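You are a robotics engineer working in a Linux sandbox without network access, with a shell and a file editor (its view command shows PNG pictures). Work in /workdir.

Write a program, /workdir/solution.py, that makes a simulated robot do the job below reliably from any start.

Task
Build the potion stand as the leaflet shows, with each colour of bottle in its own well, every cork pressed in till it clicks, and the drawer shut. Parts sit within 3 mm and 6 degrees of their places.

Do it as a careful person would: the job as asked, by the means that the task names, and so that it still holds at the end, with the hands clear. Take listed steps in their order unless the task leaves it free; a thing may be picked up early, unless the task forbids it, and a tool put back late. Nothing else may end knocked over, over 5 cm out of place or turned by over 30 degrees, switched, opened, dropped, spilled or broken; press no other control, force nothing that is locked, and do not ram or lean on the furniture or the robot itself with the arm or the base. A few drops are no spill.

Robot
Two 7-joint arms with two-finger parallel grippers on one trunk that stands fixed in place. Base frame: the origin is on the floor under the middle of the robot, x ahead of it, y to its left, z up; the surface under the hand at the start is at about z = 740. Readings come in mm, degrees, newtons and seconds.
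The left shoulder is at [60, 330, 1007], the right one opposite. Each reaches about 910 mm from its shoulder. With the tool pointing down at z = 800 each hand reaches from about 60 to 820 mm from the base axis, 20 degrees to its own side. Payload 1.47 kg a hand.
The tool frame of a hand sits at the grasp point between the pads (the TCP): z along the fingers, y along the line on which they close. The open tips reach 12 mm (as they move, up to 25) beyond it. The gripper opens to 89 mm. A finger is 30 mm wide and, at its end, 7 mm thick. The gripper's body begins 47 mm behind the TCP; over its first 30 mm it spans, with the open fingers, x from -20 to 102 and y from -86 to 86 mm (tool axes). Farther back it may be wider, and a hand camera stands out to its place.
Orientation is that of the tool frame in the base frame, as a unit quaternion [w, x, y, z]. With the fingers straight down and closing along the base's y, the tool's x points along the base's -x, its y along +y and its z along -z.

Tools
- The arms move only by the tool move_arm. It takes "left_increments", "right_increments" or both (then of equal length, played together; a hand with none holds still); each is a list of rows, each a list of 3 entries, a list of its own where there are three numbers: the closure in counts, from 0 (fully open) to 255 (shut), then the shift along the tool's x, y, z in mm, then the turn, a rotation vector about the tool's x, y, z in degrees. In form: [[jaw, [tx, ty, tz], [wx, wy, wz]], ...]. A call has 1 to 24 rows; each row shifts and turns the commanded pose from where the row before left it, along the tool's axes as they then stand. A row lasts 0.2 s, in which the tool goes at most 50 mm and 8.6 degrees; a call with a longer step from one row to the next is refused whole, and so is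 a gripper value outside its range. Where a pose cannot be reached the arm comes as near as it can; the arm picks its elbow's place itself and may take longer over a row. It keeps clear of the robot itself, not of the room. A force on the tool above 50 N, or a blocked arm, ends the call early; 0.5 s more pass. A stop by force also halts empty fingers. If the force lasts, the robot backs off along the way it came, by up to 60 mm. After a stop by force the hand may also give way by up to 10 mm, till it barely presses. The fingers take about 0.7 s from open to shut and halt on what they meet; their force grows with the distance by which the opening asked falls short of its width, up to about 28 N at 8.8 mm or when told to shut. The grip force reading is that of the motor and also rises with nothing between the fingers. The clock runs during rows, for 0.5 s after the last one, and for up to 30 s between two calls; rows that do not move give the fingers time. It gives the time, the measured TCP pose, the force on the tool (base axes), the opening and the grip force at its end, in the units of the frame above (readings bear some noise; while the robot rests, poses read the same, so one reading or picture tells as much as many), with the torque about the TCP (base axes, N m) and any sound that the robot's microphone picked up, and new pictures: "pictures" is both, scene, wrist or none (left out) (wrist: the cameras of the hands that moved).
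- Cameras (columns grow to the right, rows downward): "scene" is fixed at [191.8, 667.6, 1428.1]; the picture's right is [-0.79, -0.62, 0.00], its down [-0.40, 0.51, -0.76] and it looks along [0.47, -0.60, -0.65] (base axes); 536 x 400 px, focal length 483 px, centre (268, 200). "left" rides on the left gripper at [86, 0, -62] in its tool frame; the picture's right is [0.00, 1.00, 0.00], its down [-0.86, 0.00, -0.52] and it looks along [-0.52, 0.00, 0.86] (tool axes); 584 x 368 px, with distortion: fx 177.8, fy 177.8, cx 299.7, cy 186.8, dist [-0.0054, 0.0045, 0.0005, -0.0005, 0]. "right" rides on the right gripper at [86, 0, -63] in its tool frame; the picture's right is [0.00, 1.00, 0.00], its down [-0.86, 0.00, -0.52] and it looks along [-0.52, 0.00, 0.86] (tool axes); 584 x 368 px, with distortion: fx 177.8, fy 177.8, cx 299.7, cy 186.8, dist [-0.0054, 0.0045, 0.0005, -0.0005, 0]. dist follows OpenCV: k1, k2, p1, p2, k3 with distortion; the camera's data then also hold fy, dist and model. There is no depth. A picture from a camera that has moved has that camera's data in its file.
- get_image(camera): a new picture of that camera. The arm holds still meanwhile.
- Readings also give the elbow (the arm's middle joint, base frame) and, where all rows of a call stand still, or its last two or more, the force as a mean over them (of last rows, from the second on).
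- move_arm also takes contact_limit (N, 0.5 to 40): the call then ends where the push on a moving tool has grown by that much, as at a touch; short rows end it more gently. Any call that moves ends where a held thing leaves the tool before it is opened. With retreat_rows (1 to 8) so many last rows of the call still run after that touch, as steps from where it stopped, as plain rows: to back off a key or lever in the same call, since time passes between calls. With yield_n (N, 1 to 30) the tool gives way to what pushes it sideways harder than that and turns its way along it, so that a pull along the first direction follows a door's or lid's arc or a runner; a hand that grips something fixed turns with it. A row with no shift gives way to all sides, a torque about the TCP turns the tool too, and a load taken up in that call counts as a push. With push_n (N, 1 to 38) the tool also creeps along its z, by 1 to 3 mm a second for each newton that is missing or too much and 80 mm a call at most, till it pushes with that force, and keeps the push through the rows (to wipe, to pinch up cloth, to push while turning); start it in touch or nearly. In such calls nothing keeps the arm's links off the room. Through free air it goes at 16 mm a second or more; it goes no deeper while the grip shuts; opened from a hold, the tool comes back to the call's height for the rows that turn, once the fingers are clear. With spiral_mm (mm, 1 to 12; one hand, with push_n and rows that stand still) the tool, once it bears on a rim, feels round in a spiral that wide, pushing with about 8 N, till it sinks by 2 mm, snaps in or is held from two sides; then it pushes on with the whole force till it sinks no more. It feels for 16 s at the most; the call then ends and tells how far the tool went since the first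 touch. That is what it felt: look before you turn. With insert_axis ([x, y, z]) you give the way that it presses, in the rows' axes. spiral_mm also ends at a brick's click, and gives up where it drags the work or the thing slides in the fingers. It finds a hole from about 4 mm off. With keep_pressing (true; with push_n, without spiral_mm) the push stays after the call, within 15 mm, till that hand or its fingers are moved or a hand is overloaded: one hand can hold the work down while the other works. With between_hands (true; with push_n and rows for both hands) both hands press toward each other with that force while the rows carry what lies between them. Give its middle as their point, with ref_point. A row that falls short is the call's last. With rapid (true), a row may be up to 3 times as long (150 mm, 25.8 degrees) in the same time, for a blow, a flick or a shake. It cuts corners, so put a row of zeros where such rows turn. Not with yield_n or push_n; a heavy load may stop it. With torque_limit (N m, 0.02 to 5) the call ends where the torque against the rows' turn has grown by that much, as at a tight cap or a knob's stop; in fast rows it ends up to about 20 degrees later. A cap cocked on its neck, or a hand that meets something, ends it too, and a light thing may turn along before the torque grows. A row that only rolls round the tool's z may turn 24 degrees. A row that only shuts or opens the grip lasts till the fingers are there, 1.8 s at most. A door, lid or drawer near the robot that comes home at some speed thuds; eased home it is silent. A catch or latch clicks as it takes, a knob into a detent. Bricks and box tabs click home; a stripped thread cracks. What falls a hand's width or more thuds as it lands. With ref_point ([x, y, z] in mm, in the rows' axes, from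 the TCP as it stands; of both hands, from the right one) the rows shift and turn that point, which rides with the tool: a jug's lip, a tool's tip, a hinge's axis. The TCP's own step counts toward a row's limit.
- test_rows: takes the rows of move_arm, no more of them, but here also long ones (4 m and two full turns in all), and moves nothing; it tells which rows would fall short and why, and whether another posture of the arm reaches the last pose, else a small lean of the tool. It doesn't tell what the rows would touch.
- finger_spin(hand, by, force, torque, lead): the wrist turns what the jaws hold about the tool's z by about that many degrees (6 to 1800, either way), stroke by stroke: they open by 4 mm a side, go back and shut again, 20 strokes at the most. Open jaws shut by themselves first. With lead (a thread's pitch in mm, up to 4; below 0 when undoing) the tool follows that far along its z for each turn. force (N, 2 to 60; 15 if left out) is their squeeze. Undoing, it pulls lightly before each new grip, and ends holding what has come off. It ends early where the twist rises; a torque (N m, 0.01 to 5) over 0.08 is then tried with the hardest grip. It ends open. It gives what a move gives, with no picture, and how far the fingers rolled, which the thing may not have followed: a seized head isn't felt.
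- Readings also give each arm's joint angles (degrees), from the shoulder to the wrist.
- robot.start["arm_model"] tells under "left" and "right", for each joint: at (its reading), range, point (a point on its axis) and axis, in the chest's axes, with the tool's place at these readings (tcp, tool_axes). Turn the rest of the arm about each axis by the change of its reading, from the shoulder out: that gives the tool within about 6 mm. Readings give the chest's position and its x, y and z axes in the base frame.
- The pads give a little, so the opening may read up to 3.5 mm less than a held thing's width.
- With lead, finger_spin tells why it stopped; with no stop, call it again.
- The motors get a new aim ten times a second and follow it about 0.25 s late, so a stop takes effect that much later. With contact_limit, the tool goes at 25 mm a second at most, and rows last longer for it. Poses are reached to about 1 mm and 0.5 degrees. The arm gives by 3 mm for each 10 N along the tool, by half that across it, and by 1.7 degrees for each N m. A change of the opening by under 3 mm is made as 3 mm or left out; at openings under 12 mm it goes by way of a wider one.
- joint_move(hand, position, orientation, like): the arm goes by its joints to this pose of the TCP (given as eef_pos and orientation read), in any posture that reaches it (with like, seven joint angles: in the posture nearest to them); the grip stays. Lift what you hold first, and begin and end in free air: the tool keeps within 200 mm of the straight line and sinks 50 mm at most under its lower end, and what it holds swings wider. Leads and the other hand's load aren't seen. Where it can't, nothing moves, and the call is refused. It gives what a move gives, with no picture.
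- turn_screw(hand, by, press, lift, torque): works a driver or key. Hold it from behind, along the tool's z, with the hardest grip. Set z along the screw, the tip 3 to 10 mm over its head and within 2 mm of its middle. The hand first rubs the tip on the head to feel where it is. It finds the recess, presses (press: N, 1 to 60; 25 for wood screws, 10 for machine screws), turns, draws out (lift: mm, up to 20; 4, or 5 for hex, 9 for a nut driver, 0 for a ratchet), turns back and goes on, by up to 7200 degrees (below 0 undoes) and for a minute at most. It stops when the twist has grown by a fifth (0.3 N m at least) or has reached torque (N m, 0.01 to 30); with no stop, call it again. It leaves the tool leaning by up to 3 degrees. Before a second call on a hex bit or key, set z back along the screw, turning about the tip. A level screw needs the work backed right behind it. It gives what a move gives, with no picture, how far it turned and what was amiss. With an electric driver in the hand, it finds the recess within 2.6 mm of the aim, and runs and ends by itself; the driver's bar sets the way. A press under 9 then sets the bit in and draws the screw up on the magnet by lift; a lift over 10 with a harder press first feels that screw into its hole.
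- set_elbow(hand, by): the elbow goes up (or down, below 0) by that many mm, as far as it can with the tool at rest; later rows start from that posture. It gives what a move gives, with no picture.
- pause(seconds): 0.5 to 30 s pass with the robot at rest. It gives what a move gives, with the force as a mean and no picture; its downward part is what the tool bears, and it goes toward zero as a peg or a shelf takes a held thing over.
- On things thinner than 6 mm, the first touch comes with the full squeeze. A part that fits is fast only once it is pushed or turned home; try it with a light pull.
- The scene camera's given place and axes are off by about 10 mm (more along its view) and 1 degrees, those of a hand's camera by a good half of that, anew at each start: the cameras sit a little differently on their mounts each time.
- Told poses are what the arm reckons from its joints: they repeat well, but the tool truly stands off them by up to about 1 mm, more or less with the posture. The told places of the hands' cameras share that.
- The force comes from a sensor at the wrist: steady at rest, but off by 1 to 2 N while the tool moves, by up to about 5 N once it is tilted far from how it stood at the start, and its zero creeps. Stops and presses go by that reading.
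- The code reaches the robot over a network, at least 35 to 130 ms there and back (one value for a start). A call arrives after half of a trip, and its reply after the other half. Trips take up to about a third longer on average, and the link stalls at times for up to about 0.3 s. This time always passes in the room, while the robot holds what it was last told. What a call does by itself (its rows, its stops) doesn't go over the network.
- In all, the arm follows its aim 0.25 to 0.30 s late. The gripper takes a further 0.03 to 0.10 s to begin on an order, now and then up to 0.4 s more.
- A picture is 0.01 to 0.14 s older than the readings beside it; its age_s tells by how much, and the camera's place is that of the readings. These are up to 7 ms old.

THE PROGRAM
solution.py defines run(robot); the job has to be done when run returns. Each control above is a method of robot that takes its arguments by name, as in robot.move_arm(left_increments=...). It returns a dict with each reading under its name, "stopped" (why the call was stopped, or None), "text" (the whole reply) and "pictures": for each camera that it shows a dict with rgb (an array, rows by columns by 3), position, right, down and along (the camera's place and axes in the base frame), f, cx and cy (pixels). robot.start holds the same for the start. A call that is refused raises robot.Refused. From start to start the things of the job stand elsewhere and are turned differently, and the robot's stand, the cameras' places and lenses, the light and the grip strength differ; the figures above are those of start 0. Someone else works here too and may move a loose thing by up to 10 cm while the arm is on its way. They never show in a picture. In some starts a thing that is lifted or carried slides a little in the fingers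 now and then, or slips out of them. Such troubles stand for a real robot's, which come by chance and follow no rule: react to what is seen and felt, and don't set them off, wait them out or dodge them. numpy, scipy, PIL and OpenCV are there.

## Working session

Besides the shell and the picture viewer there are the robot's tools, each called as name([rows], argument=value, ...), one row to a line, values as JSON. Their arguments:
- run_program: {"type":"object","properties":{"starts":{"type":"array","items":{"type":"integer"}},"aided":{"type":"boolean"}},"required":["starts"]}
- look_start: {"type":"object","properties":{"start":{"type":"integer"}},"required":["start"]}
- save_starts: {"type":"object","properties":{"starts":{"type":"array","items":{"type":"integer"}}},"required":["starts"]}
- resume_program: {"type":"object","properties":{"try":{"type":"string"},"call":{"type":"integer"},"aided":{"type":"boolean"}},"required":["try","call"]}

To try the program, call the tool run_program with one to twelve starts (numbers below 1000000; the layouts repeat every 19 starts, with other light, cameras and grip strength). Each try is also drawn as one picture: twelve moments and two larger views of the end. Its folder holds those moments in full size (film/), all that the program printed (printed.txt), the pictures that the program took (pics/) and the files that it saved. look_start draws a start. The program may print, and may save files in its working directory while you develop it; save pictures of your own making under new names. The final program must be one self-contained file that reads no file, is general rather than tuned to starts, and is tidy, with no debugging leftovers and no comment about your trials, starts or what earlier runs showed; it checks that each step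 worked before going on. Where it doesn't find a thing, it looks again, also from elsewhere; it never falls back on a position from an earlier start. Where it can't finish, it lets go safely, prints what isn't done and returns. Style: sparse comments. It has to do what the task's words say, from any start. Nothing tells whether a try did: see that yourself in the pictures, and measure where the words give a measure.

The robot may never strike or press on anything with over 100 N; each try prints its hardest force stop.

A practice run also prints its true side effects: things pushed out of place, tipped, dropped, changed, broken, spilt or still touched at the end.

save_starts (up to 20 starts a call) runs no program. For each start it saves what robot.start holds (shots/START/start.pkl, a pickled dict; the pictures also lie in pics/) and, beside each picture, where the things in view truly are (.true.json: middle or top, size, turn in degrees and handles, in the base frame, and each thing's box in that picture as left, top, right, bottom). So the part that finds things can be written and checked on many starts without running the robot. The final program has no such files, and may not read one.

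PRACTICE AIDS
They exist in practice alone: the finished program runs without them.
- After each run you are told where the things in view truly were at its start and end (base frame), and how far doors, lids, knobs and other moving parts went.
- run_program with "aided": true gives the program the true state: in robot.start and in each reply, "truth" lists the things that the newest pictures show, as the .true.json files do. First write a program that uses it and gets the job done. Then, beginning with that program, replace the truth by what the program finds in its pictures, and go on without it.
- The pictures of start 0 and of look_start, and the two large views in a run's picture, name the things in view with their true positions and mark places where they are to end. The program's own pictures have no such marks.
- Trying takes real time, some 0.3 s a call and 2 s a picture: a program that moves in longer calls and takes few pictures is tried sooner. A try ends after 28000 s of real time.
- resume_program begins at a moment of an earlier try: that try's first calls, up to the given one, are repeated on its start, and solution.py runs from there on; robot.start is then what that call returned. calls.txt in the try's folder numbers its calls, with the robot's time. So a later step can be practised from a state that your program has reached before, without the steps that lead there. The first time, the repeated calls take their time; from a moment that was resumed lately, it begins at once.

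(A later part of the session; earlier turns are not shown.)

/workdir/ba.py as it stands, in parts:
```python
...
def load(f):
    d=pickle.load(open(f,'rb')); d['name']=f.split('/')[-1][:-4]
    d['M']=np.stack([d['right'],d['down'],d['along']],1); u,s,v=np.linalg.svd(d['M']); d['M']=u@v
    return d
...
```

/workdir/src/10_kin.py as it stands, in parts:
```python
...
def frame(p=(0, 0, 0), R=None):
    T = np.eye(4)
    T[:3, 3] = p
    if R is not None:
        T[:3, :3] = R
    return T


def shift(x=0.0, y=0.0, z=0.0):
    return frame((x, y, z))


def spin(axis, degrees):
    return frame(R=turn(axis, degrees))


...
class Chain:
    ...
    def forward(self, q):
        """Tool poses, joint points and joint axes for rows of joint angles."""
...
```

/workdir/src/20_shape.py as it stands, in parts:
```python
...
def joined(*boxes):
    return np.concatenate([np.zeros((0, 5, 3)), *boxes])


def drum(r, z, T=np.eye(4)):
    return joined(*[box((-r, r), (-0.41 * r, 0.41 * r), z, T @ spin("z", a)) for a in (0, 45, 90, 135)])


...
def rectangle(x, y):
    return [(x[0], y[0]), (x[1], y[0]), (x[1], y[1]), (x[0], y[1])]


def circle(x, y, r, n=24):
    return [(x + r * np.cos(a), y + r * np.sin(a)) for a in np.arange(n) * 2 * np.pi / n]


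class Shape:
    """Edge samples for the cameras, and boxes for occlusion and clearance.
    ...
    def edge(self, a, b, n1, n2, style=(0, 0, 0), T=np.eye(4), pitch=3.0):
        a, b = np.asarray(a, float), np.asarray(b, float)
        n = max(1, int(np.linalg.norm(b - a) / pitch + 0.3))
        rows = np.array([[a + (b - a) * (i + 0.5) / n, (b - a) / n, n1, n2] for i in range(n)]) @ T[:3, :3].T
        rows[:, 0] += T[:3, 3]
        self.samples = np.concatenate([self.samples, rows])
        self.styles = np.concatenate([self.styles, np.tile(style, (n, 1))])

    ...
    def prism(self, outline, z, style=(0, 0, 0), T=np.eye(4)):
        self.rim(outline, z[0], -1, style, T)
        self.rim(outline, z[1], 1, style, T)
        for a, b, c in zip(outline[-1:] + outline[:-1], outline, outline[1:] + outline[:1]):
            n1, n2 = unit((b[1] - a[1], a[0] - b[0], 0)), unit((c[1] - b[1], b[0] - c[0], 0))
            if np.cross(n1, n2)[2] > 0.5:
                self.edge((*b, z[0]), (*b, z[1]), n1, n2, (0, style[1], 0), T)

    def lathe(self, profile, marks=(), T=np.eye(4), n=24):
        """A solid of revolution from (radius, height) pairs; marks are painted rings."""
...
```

View /workdir/v/a.png

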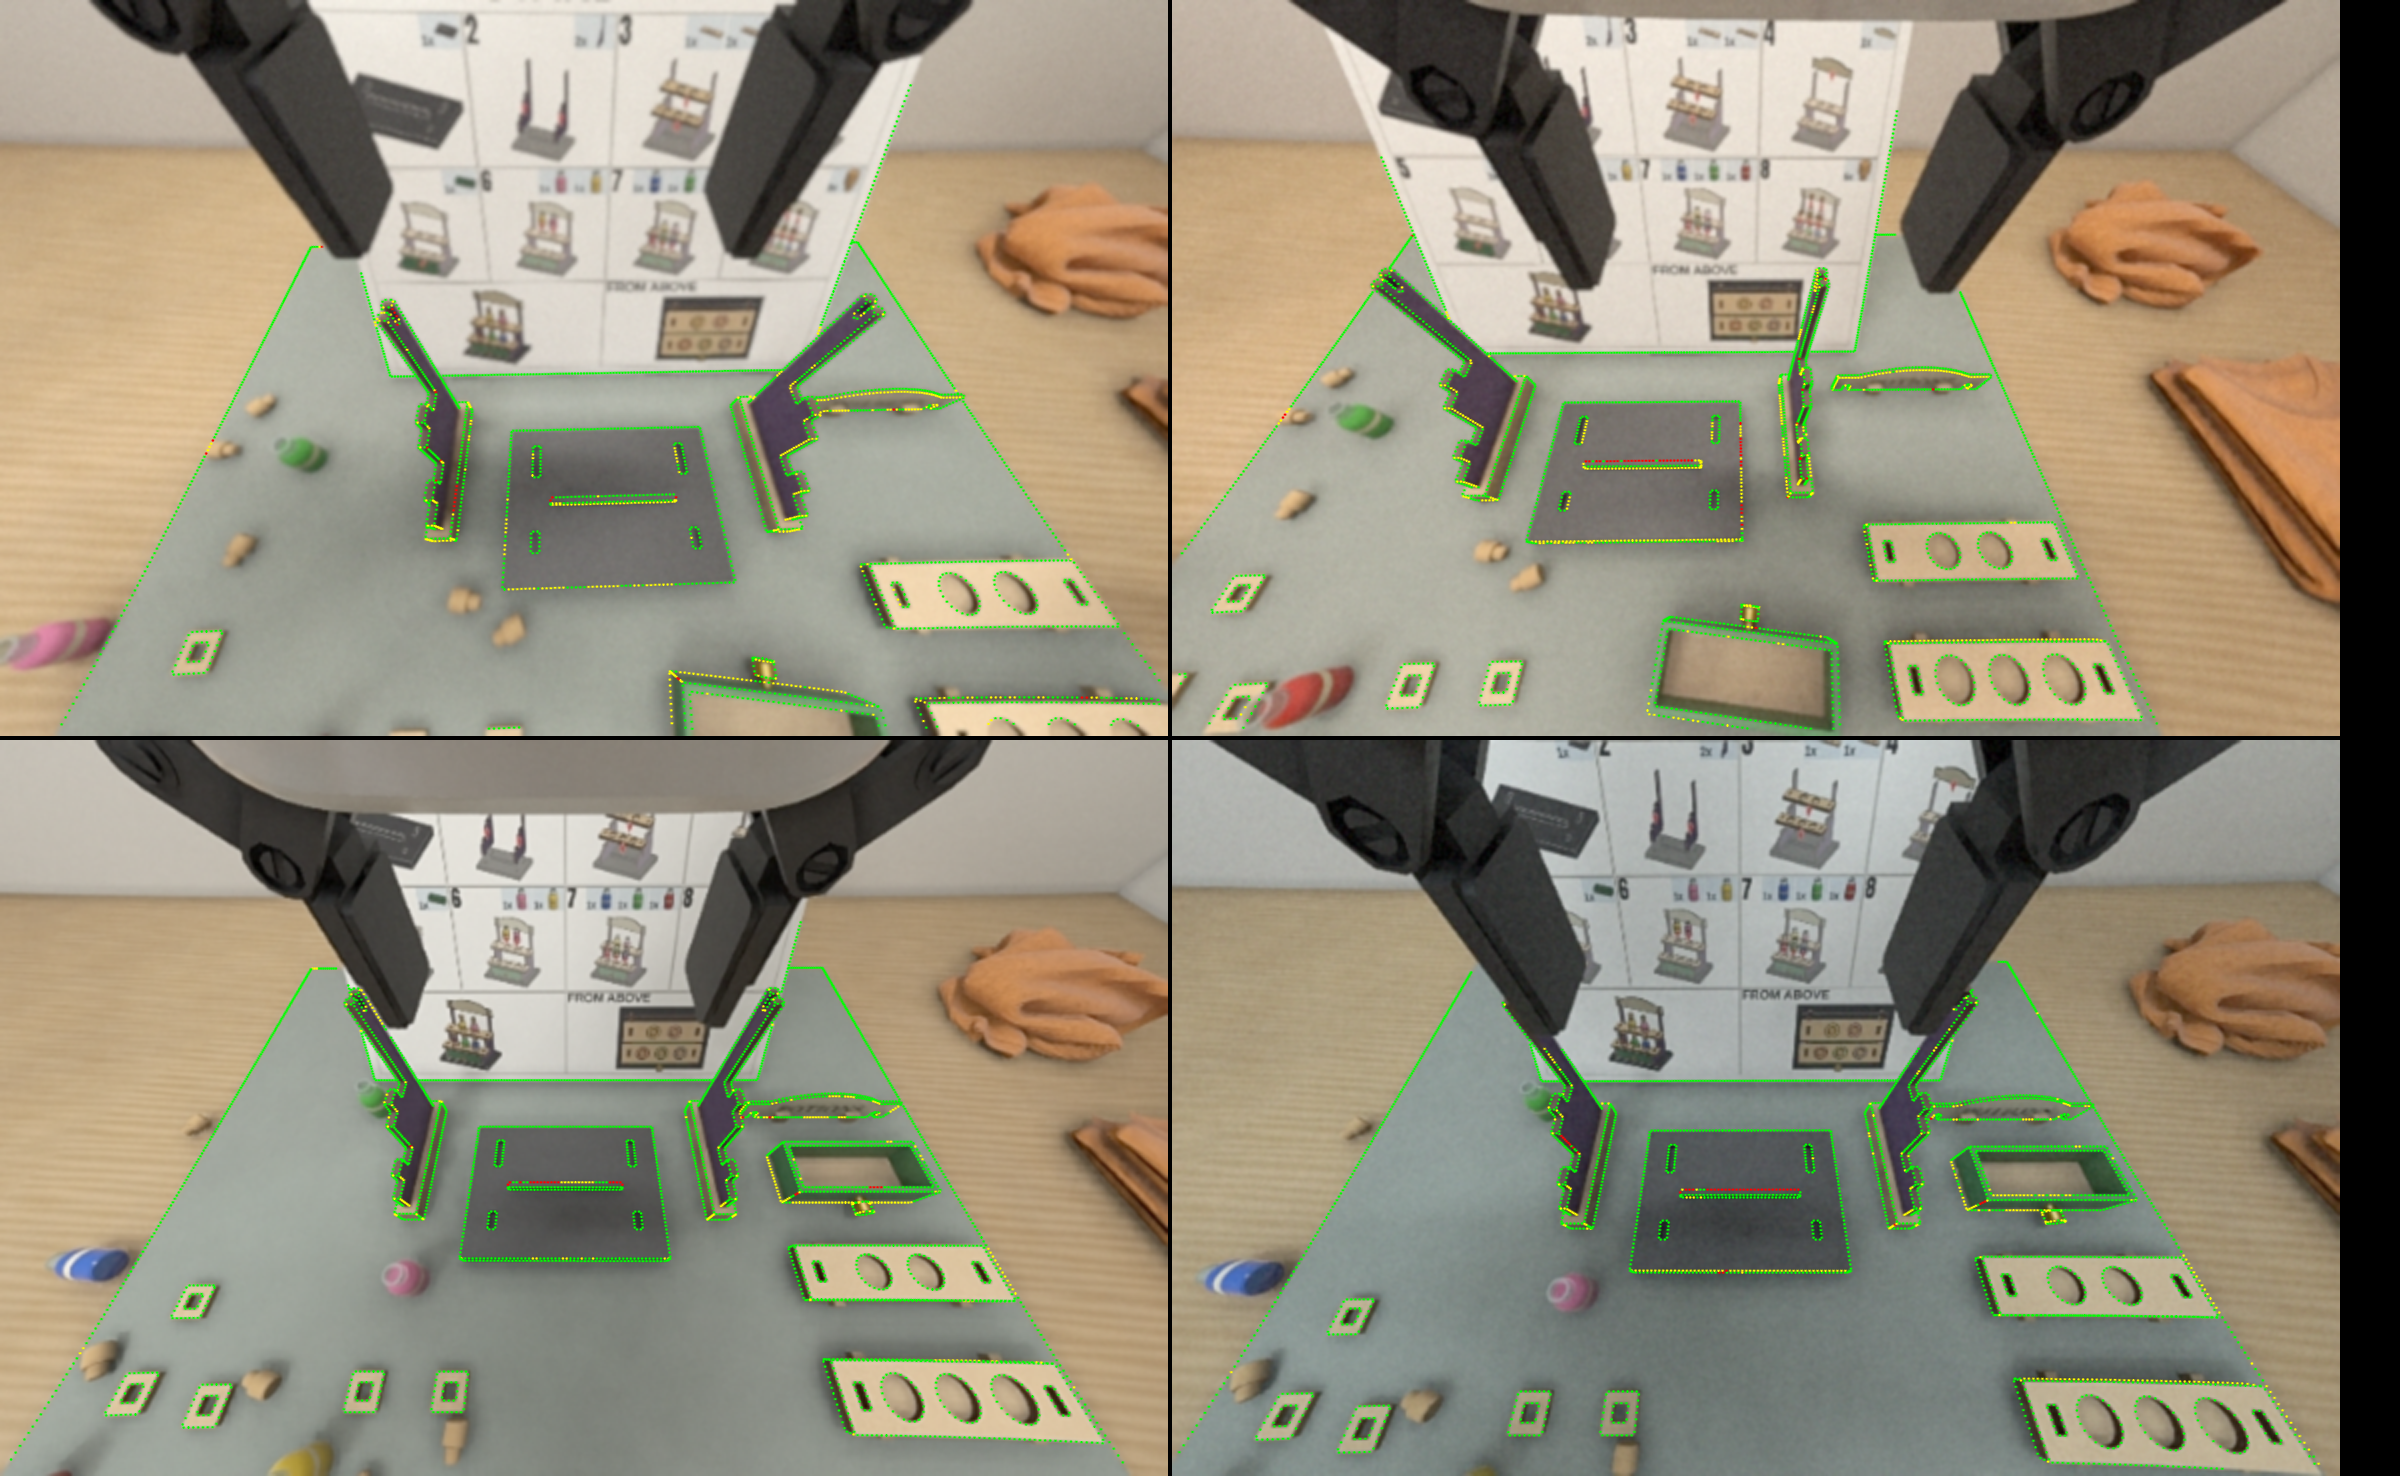

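```bash
cd /workdir && cat > src/40_kit.py <<'E'


# ---------------------------------------------------------------- the kit and the gripper, in mm
# Each part's frame is upright as in the finished stand: x to the back, y to the left.

XZ = frame(R=[[1, 0, 0], [0, 0, -1], [0, 1, 0]])
YZ = frame(R=[[0, 0, 1], [1, 0, 0], [0, 1, 0]])
HOLE = (0, 1, 1)
MAT_THICKNESS = 6.0
MAT_SPAN = (-200, 320), (-360, 360)
BASE_THICKNESS = 13.6


def span(middle, half):
    return middle - half, middle + half


def make_board():
    """The mat with the leaflet and the holders; the origin is on the mat, under the base's place."""
    leaflet = shift(122.2, 0, 5.3) @ spin("y", 30)
    s = Shape(box((0, 4), span(0, 210), (-3, 296), leaflet), box((122, 300), span(0, 210), (0, 4)))
    s.rim(rectangle((-198.6, 318.5), span(0, 358.7)), 0)
    s.rim(rectangle(span(0, 210), (0, 294))[::-1], 0, -1, T=leaflet @ YZ)
    for y in (-135, 135):
        s.prism(rectangle(span(30, 56.2), span(y, 9.2)), (0, 19.5))
        s.boxes = joined(s.boxes, box(span(30, 56.2), span(y, 9.2), (0, 19.5)))
    for x, y in ((-145, 80), (-145, 140), (-152, 245), (-145, 300), (-90, 290)):
        s.rim(rectangle(span(x, 11), span(y, 11)), 6, 1, HOLE)
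        s.rim(rectangle(span(x, 5), span(y, 5))[::-1], 6, 1, HOLE)
        s.boxes = joined(s.boxes, box(span(x, 11), span(y, 11), (0, 6)))
    for k in (-1, 1):
        rails = [box(span(x, 25), span(45 * k - 260, 5), (0, 13)) for x in (-145, -70)]
        s.boxes = joined(s.boxes, *rails, box(span(80, 8), span(36 * k - 255, 7), (0, 10)))
    return s


def make_base():
    s = Shape(box(span(0, 60), span(0, 85), (-BASE_THICKNESS, 0)), box((-3.5, 1), span(0, 50), (0, 8)))
    s.prism(rectangle(span(0, 60), span(0, 85)), (-13.3, 0), (0, -1, 0))
    for y, x in product((-62, 62), (span(-30, 7.35), span(32, 13.3))):
        s.rim(rectangle(x, span(y, 3.3))[::-1], 0, 1, HOLE)
    return s


def make_side():
    blocks = [((-50, 50), (0, 34)), ((-37, -23), (-7.5, 5)), ((19, 45), (-7.5, 5)), ((-35, -21), (0, 46)),
              ((-6, 50), (0, 74)), ((7, 21), (0, 86)), ((35, 50), (0, 148)), ((35, 41), (0, 160)),
              ((44, 50), (0, 160))]
    s = Shape(*[box(x, (-3, 3), z) for x, z in blocks])
    s.prism([(-49.8, 0), (-36.9, 0), (-36.9, -7.5), (-23.1, -7.5), (-23.1, 0), (19, 0), (19, -7.5), (45, -7.5),
             (45, 0), (49.8, 0), (49.8, 159.9), (44.4, 159.9), (44.4, 147.8), (40.6, 147.8), (40.6, 159.9),
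             (35.2, 159.9), (35.2, 73.8), (20.8, 73.8), (20.8, 85.8), (7.2, 85.8), (7.2, 73.8), (-5.7, 73.8),
             (-5.7, 33.7), (-21.2, 33.7), (-21.2, 45.8), (-34.8, 45.8), (-34.8, 33.7), (-49.8, 33.7)],
            (-2.85, 2.85), T=XZ)
    return s


def make_shelf(wells):
    s = Shape(box(span(0, 19), span(0, 75), (0, 10)))
    s.prism(rectangle(span(0, 19.1), span(0, 75)), (0.6, 10), (0, 0, 1))
    for y in (-62, 62):
        s.rim(rectangle(span(0, 7.2), span(y, 3.15))[::-1], 10, 1, HOLE)
    for y in wells:
        s.rim(circle(0, y, 12.42)[::-1], 10, 1, HOLE)
    return s


def make_sign():
    blocks = [((-75, 75), (10, 26)), ((-58, 58), (0, 26)), ((-75, -66), (0, 26)), ((66, 75), (0, 26)),
              ((-34, 34), (0, 34.5)), ((-14, 14), (0, 39.5))]
    s = Shape(*[box((-1.5, 1.5), y, z) for y, z in blocks])
    notches = [p for y in (-62, 62) for p in ((y - 3.4, 0), (y - 3.4, 9.9), (y + 3.4, 9.9), (y + 3.4, 0))]
    arch = [(y, np.sqrt(108 ** 2 - y * y) - 67.8) for y in np.linspace(53.6, -53.6, 13)]
    s.prism([(-74.9, 0), *notches, (74.9, 0), (74.9, 26), *arch, (-74.9, 26)], (-1.5, 1.5), T=YZ)
    return s


def make_drawer():
    x, y, z, knob = span(0, 23), span(0, 58.3), (0, 32), shift(-23, 0, 16.2) @ spin("y", -90)
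    walls = [b for k in (-1, 1) for b in (box(span(21 * k, 2), y, z), box(x, span(56.3 * k, 2), z))]
    s = Shape(box(x, y, (0, 3)), *walls, drum(5.7, (5.6, 13.7), knob))
    s.prism(rectangle(span(0, 22.9), span(0, 58.15)), (0, 31.7))
    s.rim(rectangle(span(0, 19.05), span(0, 54.3))[::-1], 31.7, 1, (0, 0, 1))
    s.lathe([(0, 5.6), (6.15, 5.6), (6.15, 13.7), (0, 13.7)], T=knob, n=16)
    return s


def make_bottle():
    s = Shape(drum(11.2, (0, 28)), drum(9.3, (0, 32)), drum(7.1, (0, 45.5)))
    s.lathe([(0, 0.6), (11.6, 0.6), (11.6, 26.9), (10.85, 30.1), (7.6, 34.7), (7.6, 45.5), (4.75, 45.5),
             (4.75, 45.4)], [(11.6, 16.2), (11.6, 21.7)])
    return s


def make_cork():
    s = Shape(drum(7.0, (0, 12.6)), drum(4.4, (-8.2, 1)))
    s.lathe([(0, -8.2), (3.5, -8.2), (4.6, -6.7), (4.6, 0), (7.3, 0), (7.3, 12.5), (0, 12.5)])
    return s


BOARD, BASE, SIDE, SIGN = make_board(), make_base(), make_side(), make_sign()
DRAWER, BOTTLE, CORK = make_drawer(), make_bottle(), make_cork()
LOWER_SHELF, UPPER_SHELF = make_shelf((-36, 0, 36)), make_shelf((-20, 20))


def tip_reach(opening):
    return np.sqrt(55 ** 2 - (opening / 2 - 9) ** 2) - 30.04


def finger_edges(opening):
    s = Shape()
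    for k in (-1, 1):
        T = shift(0, k * opening / 2, tip_reach(opening)) @ np.diag([1.0, k, 1, 1])
        dark = (1, -1, 0)
        s.edge((15.15, 2.5, -2.03), (15.15, 5, -2.03), (1, 0, 0), (0, 0, 1), dark, T, 0.6)
        if opening > 30:
            s.edge((-15.3, 0.23, -38), (-15.3, 0.23, -5), (0, -1, 0), (-1, 0, 0), dark, T)
            s.edge((-10, 0.18, -1.07), (10, 0.18, -1.07), (0, -1, 0), (0, 0, 1), dark, T)
        else:
            s.edge((7.94, 9, -11.9), (7.94, 11.5, -11.9), (1, 0, 0), (0, 0, 1), dark, T, 0.6)
        if opening < 60:
            s.edge((17.75, 6.02, -12), (17.75, 6.02, -4), (1, 0, 0), (0, 1, 0), dark, T, 2)
            s.edge((10.66, 12.5, -36), (10.66, 12.5, -18), (1, 0, 0), (0, 1, 0), dark, T, 2)
    return s


def finger_boxes(opening, narrowest=None):
    """The fingers and their links, swept from one opening to a narrower one."""
    narrowest = opening if narrowest is None else narrowest
    a, b = narrowest / 2, opening / 2
    near, far = sorted((tip_reach(opening), tip_reach(narrowest)))
    return joined(*[box(span(0, x), (k * inner, k * outer), (near - back, far - front)) for k in (-1, 1)
                    for x, inner, outer, back, front in ((15.3, a, b + 7, 45, 0), (11, a, b + 13, 45, 12),
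                                                         (19, a, b + 27, 65, 38), (19, a, min(b + 52, 86), 100, 56))])


PALM = joined(box(span(0, 29), span(0, 52), (-95, -42)), box(span(0, 38), span(0, 46), (-185, -95)))
WRIST = joined(PALM, box(span(0, 40), span(0, 40), (-290, -185)), box((-58, -30), span(0, 16), (-117, -78)),
               box((70, 111), span(0, 17), (-97, -59)), box((35, 85), span(0, 12), (-122, -85)))
LENS = shift(86, 0, -62) @ spin("y", -31.2)
E
cat > t6.py <<'E'
from dev import *
s=pickle.load(open('shots/0/start.pkl','rb'))
for side in('left','right'):
    c=Chain(s,side); T,p,a=c.forward(s[side+'_joint angles']); print(p[0],a[0],s[side+'_elbow'],c.low,c.high)
for i in range(19):
    s=pickle.load(open(f'shots/{i}/start.pkl','rb')); print(i,s['left_eef_pos'],s['right_eef_pos'],s['left_orientation'],s['right_orientation'],s['chest position'])
E
python t6.py
```

```text
[[  60.1   330.   1007.  ]
 [  60.1   330.   1007.  ]
 [  31.52  533.36 1215.96]
 [  72.49  512.84 1241.59]
 [ 340.25  296.36 1310.45]
 [ 340.25  296.36 1310.45]
 [ 393.79  242.08 1213.68]] [[ 0.    0.   -1.  ]
 [ 0.99  0.14  0.  ]
 [ 0.1  -0.69 -0.71]
 [ 0.62  0.6  -0.5 ]
 [-0.7   0.71 -0.01]
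 [ 0.71  0.7   0.  ]
 [-0.    0.    1.  ]] [71.9, 513.1, 1242.0] [-175. -116. -175.   -3. -175.  -95. -175.] [175. 118. 175. 181. 175. 178. 175.]
[[  60.1  -330.   1007.  ]
 [  60.1  -330.   1007.  ]
 [  32.17 -349.78 1297.98]
 [  77.66 -324.26 1304.11]
 [ 382.26 -151.9  1275.45]
 [ 382.26 -151.9  1275.45]
 [ 448.29 -114.25 1178.42]] [[ 0.    0.    1.  ]
 [-0.58  0.82  0.  ]
 [-0.1  -0.07  0.99]
 [-0.49  0.87  0.01]
 [ 0.83  0.47 -0.3 ]
 [-0.49  0.87  0.  ]
 [-0.    0.   -1.  ]] [78.1, -323.9, 1303.9] [-175. -116. -175.   -3. -175.  -95. -175.] [175. 118. 175. 181. 175. 178. 175.]
0 [393.9, 242.5, 1063.5] [448.5, -114.5, 1028.9] [0.001, 0.0, 1.0, 0.0] [0.0, 0.0, 1.0, 0.0] [0.1, -0.0, 1007.0]
1 [440.2, 143.3, 1064.1] [414.9, -204.8, 1032.7] [0.0, 0.0, 1.0, 0.0] [0.0, -0.002, 1.0, -0.001] [0.1, 0.1, 1007.0]
2 [387.1, 58.9, 1050.4] [398.5, -234.7, 1084.1] [0.0, 0.0, 1.0, 0.0] [0.0, -0.001, 1.0, 0.0] [-0.0, -0.1, 1007.0]
3 [416.9, 201.7, 1087.3] [373.7, -116.7, 1075.8] [0.001, 0.0, 1.0, -0.001] [0.0, 0.0, 1.0, 0.0] [0.1, 0.2, 1007.0]
4 [437.0, 251.1, 1091.7] [446.2, -123.8, 1004.8] [0.0, 0.001, 1.0, 0.0] [0.0, 0.0, 1.0, 0.0] [0.3, -0.0, 1007.0]
5 [436.4, 307.5, 1018.4] [378.7, -98.5, 1065.8] [0.0, 0.0, 1.0, 0.0] [0.0, 0.0, 1.0, 0.001] [0.1, -0.0, 1007.1]
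6 [440.7, 140.6, 1055.3] [555.3, -289.7, 996.1] [0.001, 0.001, 1.0, -0.001] [0.0, 0.0, 1.0, 0.0] [0.0, -0.1, 1006.9]
7 [376.2, 108.9, 1068.1] [404.4, -225.2, 1087.4] [0.0, -0.001, 1.0, 0.0] [0.0, -0.001, 1.0, 0.0] [-0.1, -0.0, 1007.0]
8 [433.4, 162.1, 1060.5] [435.6, -157.1, 1067.4] [0.0, 0.0, 1.0, 0.0] [0.001, -0.001, 1.0, 0.0] [0.1, 0.0, 1006.9]
9 [463.5, 282.1, 989.8] [596.2, -242.5, 994.9] [0.0, 0.0, 1.0, 0.0] [-0.001, 0.0, 1.0, -0.001] [-0.0, -0.0, 1007.0]
10 [385.1, 256.2, 1066.2] [376.4, -107.9, 1066.0] [0.001, -0.001, 1.0, 0.0] [0.0, -0.001, 1.0, 0.001] [-0.0, -0.0, 1007.2]
11 [462.0, 267.3, 1001.9] [377.4, -104.6, 1068.8] [0.0, 0.001, 1.0, 0.001] [0.0, 0.001, 1.0, 0.0] [0.0, -0.0, 1007.1]
12 [439.6, 144.1, 1024.5] [411.0, -212.5, 1041.9] [0.0, -0.001, 1.0, 0.0] [0.0, 0.0, 1.0, -0.001] [-0.3, 0.0, 1007.0]
13 [450.0, 242.8, 994.7] [379.2, -98.5, 1087.9] [0.0, 0.0, 1.0, 0.0] [-0.001, 0.0, 1.0, -0.001] [0.1, 0.2, 1007.1]
14 [379.1, 265.6, 1063.6] [445.2, -125.4, 1049.7] [0.001, 0.0, 1.0, -0.003] [0.0, 0.001, 1.0, 0.0] [0.1, 0.0, 1007.0]
15 [411.3, 212.6, 1068.5] [430.9, -168.5, 1054.1] [0.001, 0.001, 1.0, 0.001] [0.001, 0.0, 1.0, 0.0] [0.1, -0.0, 1007.0]
16 [443.3, 133.0, 1043.4] [456.0, -294.9, 1045.5] [0.0, -0.001, 1.0, 0.0] [-0.001, -0.001, 1.0, 0.001] [-0.1, -0.1, 1007.0]
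17 [405.5, 223.6, 1030.5] [450.7, -107.9, 1048.0] [0.001, 0.0, 1.0, 0.0] [0.0, 0.001, 1.0, 0.001] [0.0, 0.2, 1006.9]
18 [434.1, 163.0, 1003.4] [442.4, -261.7, 990.4] [0.001, -0.001, 1.0, 0.0] [0.0, 0.0, 1.0, 0.001] [-0.1, -0.1, 1006.9]
```

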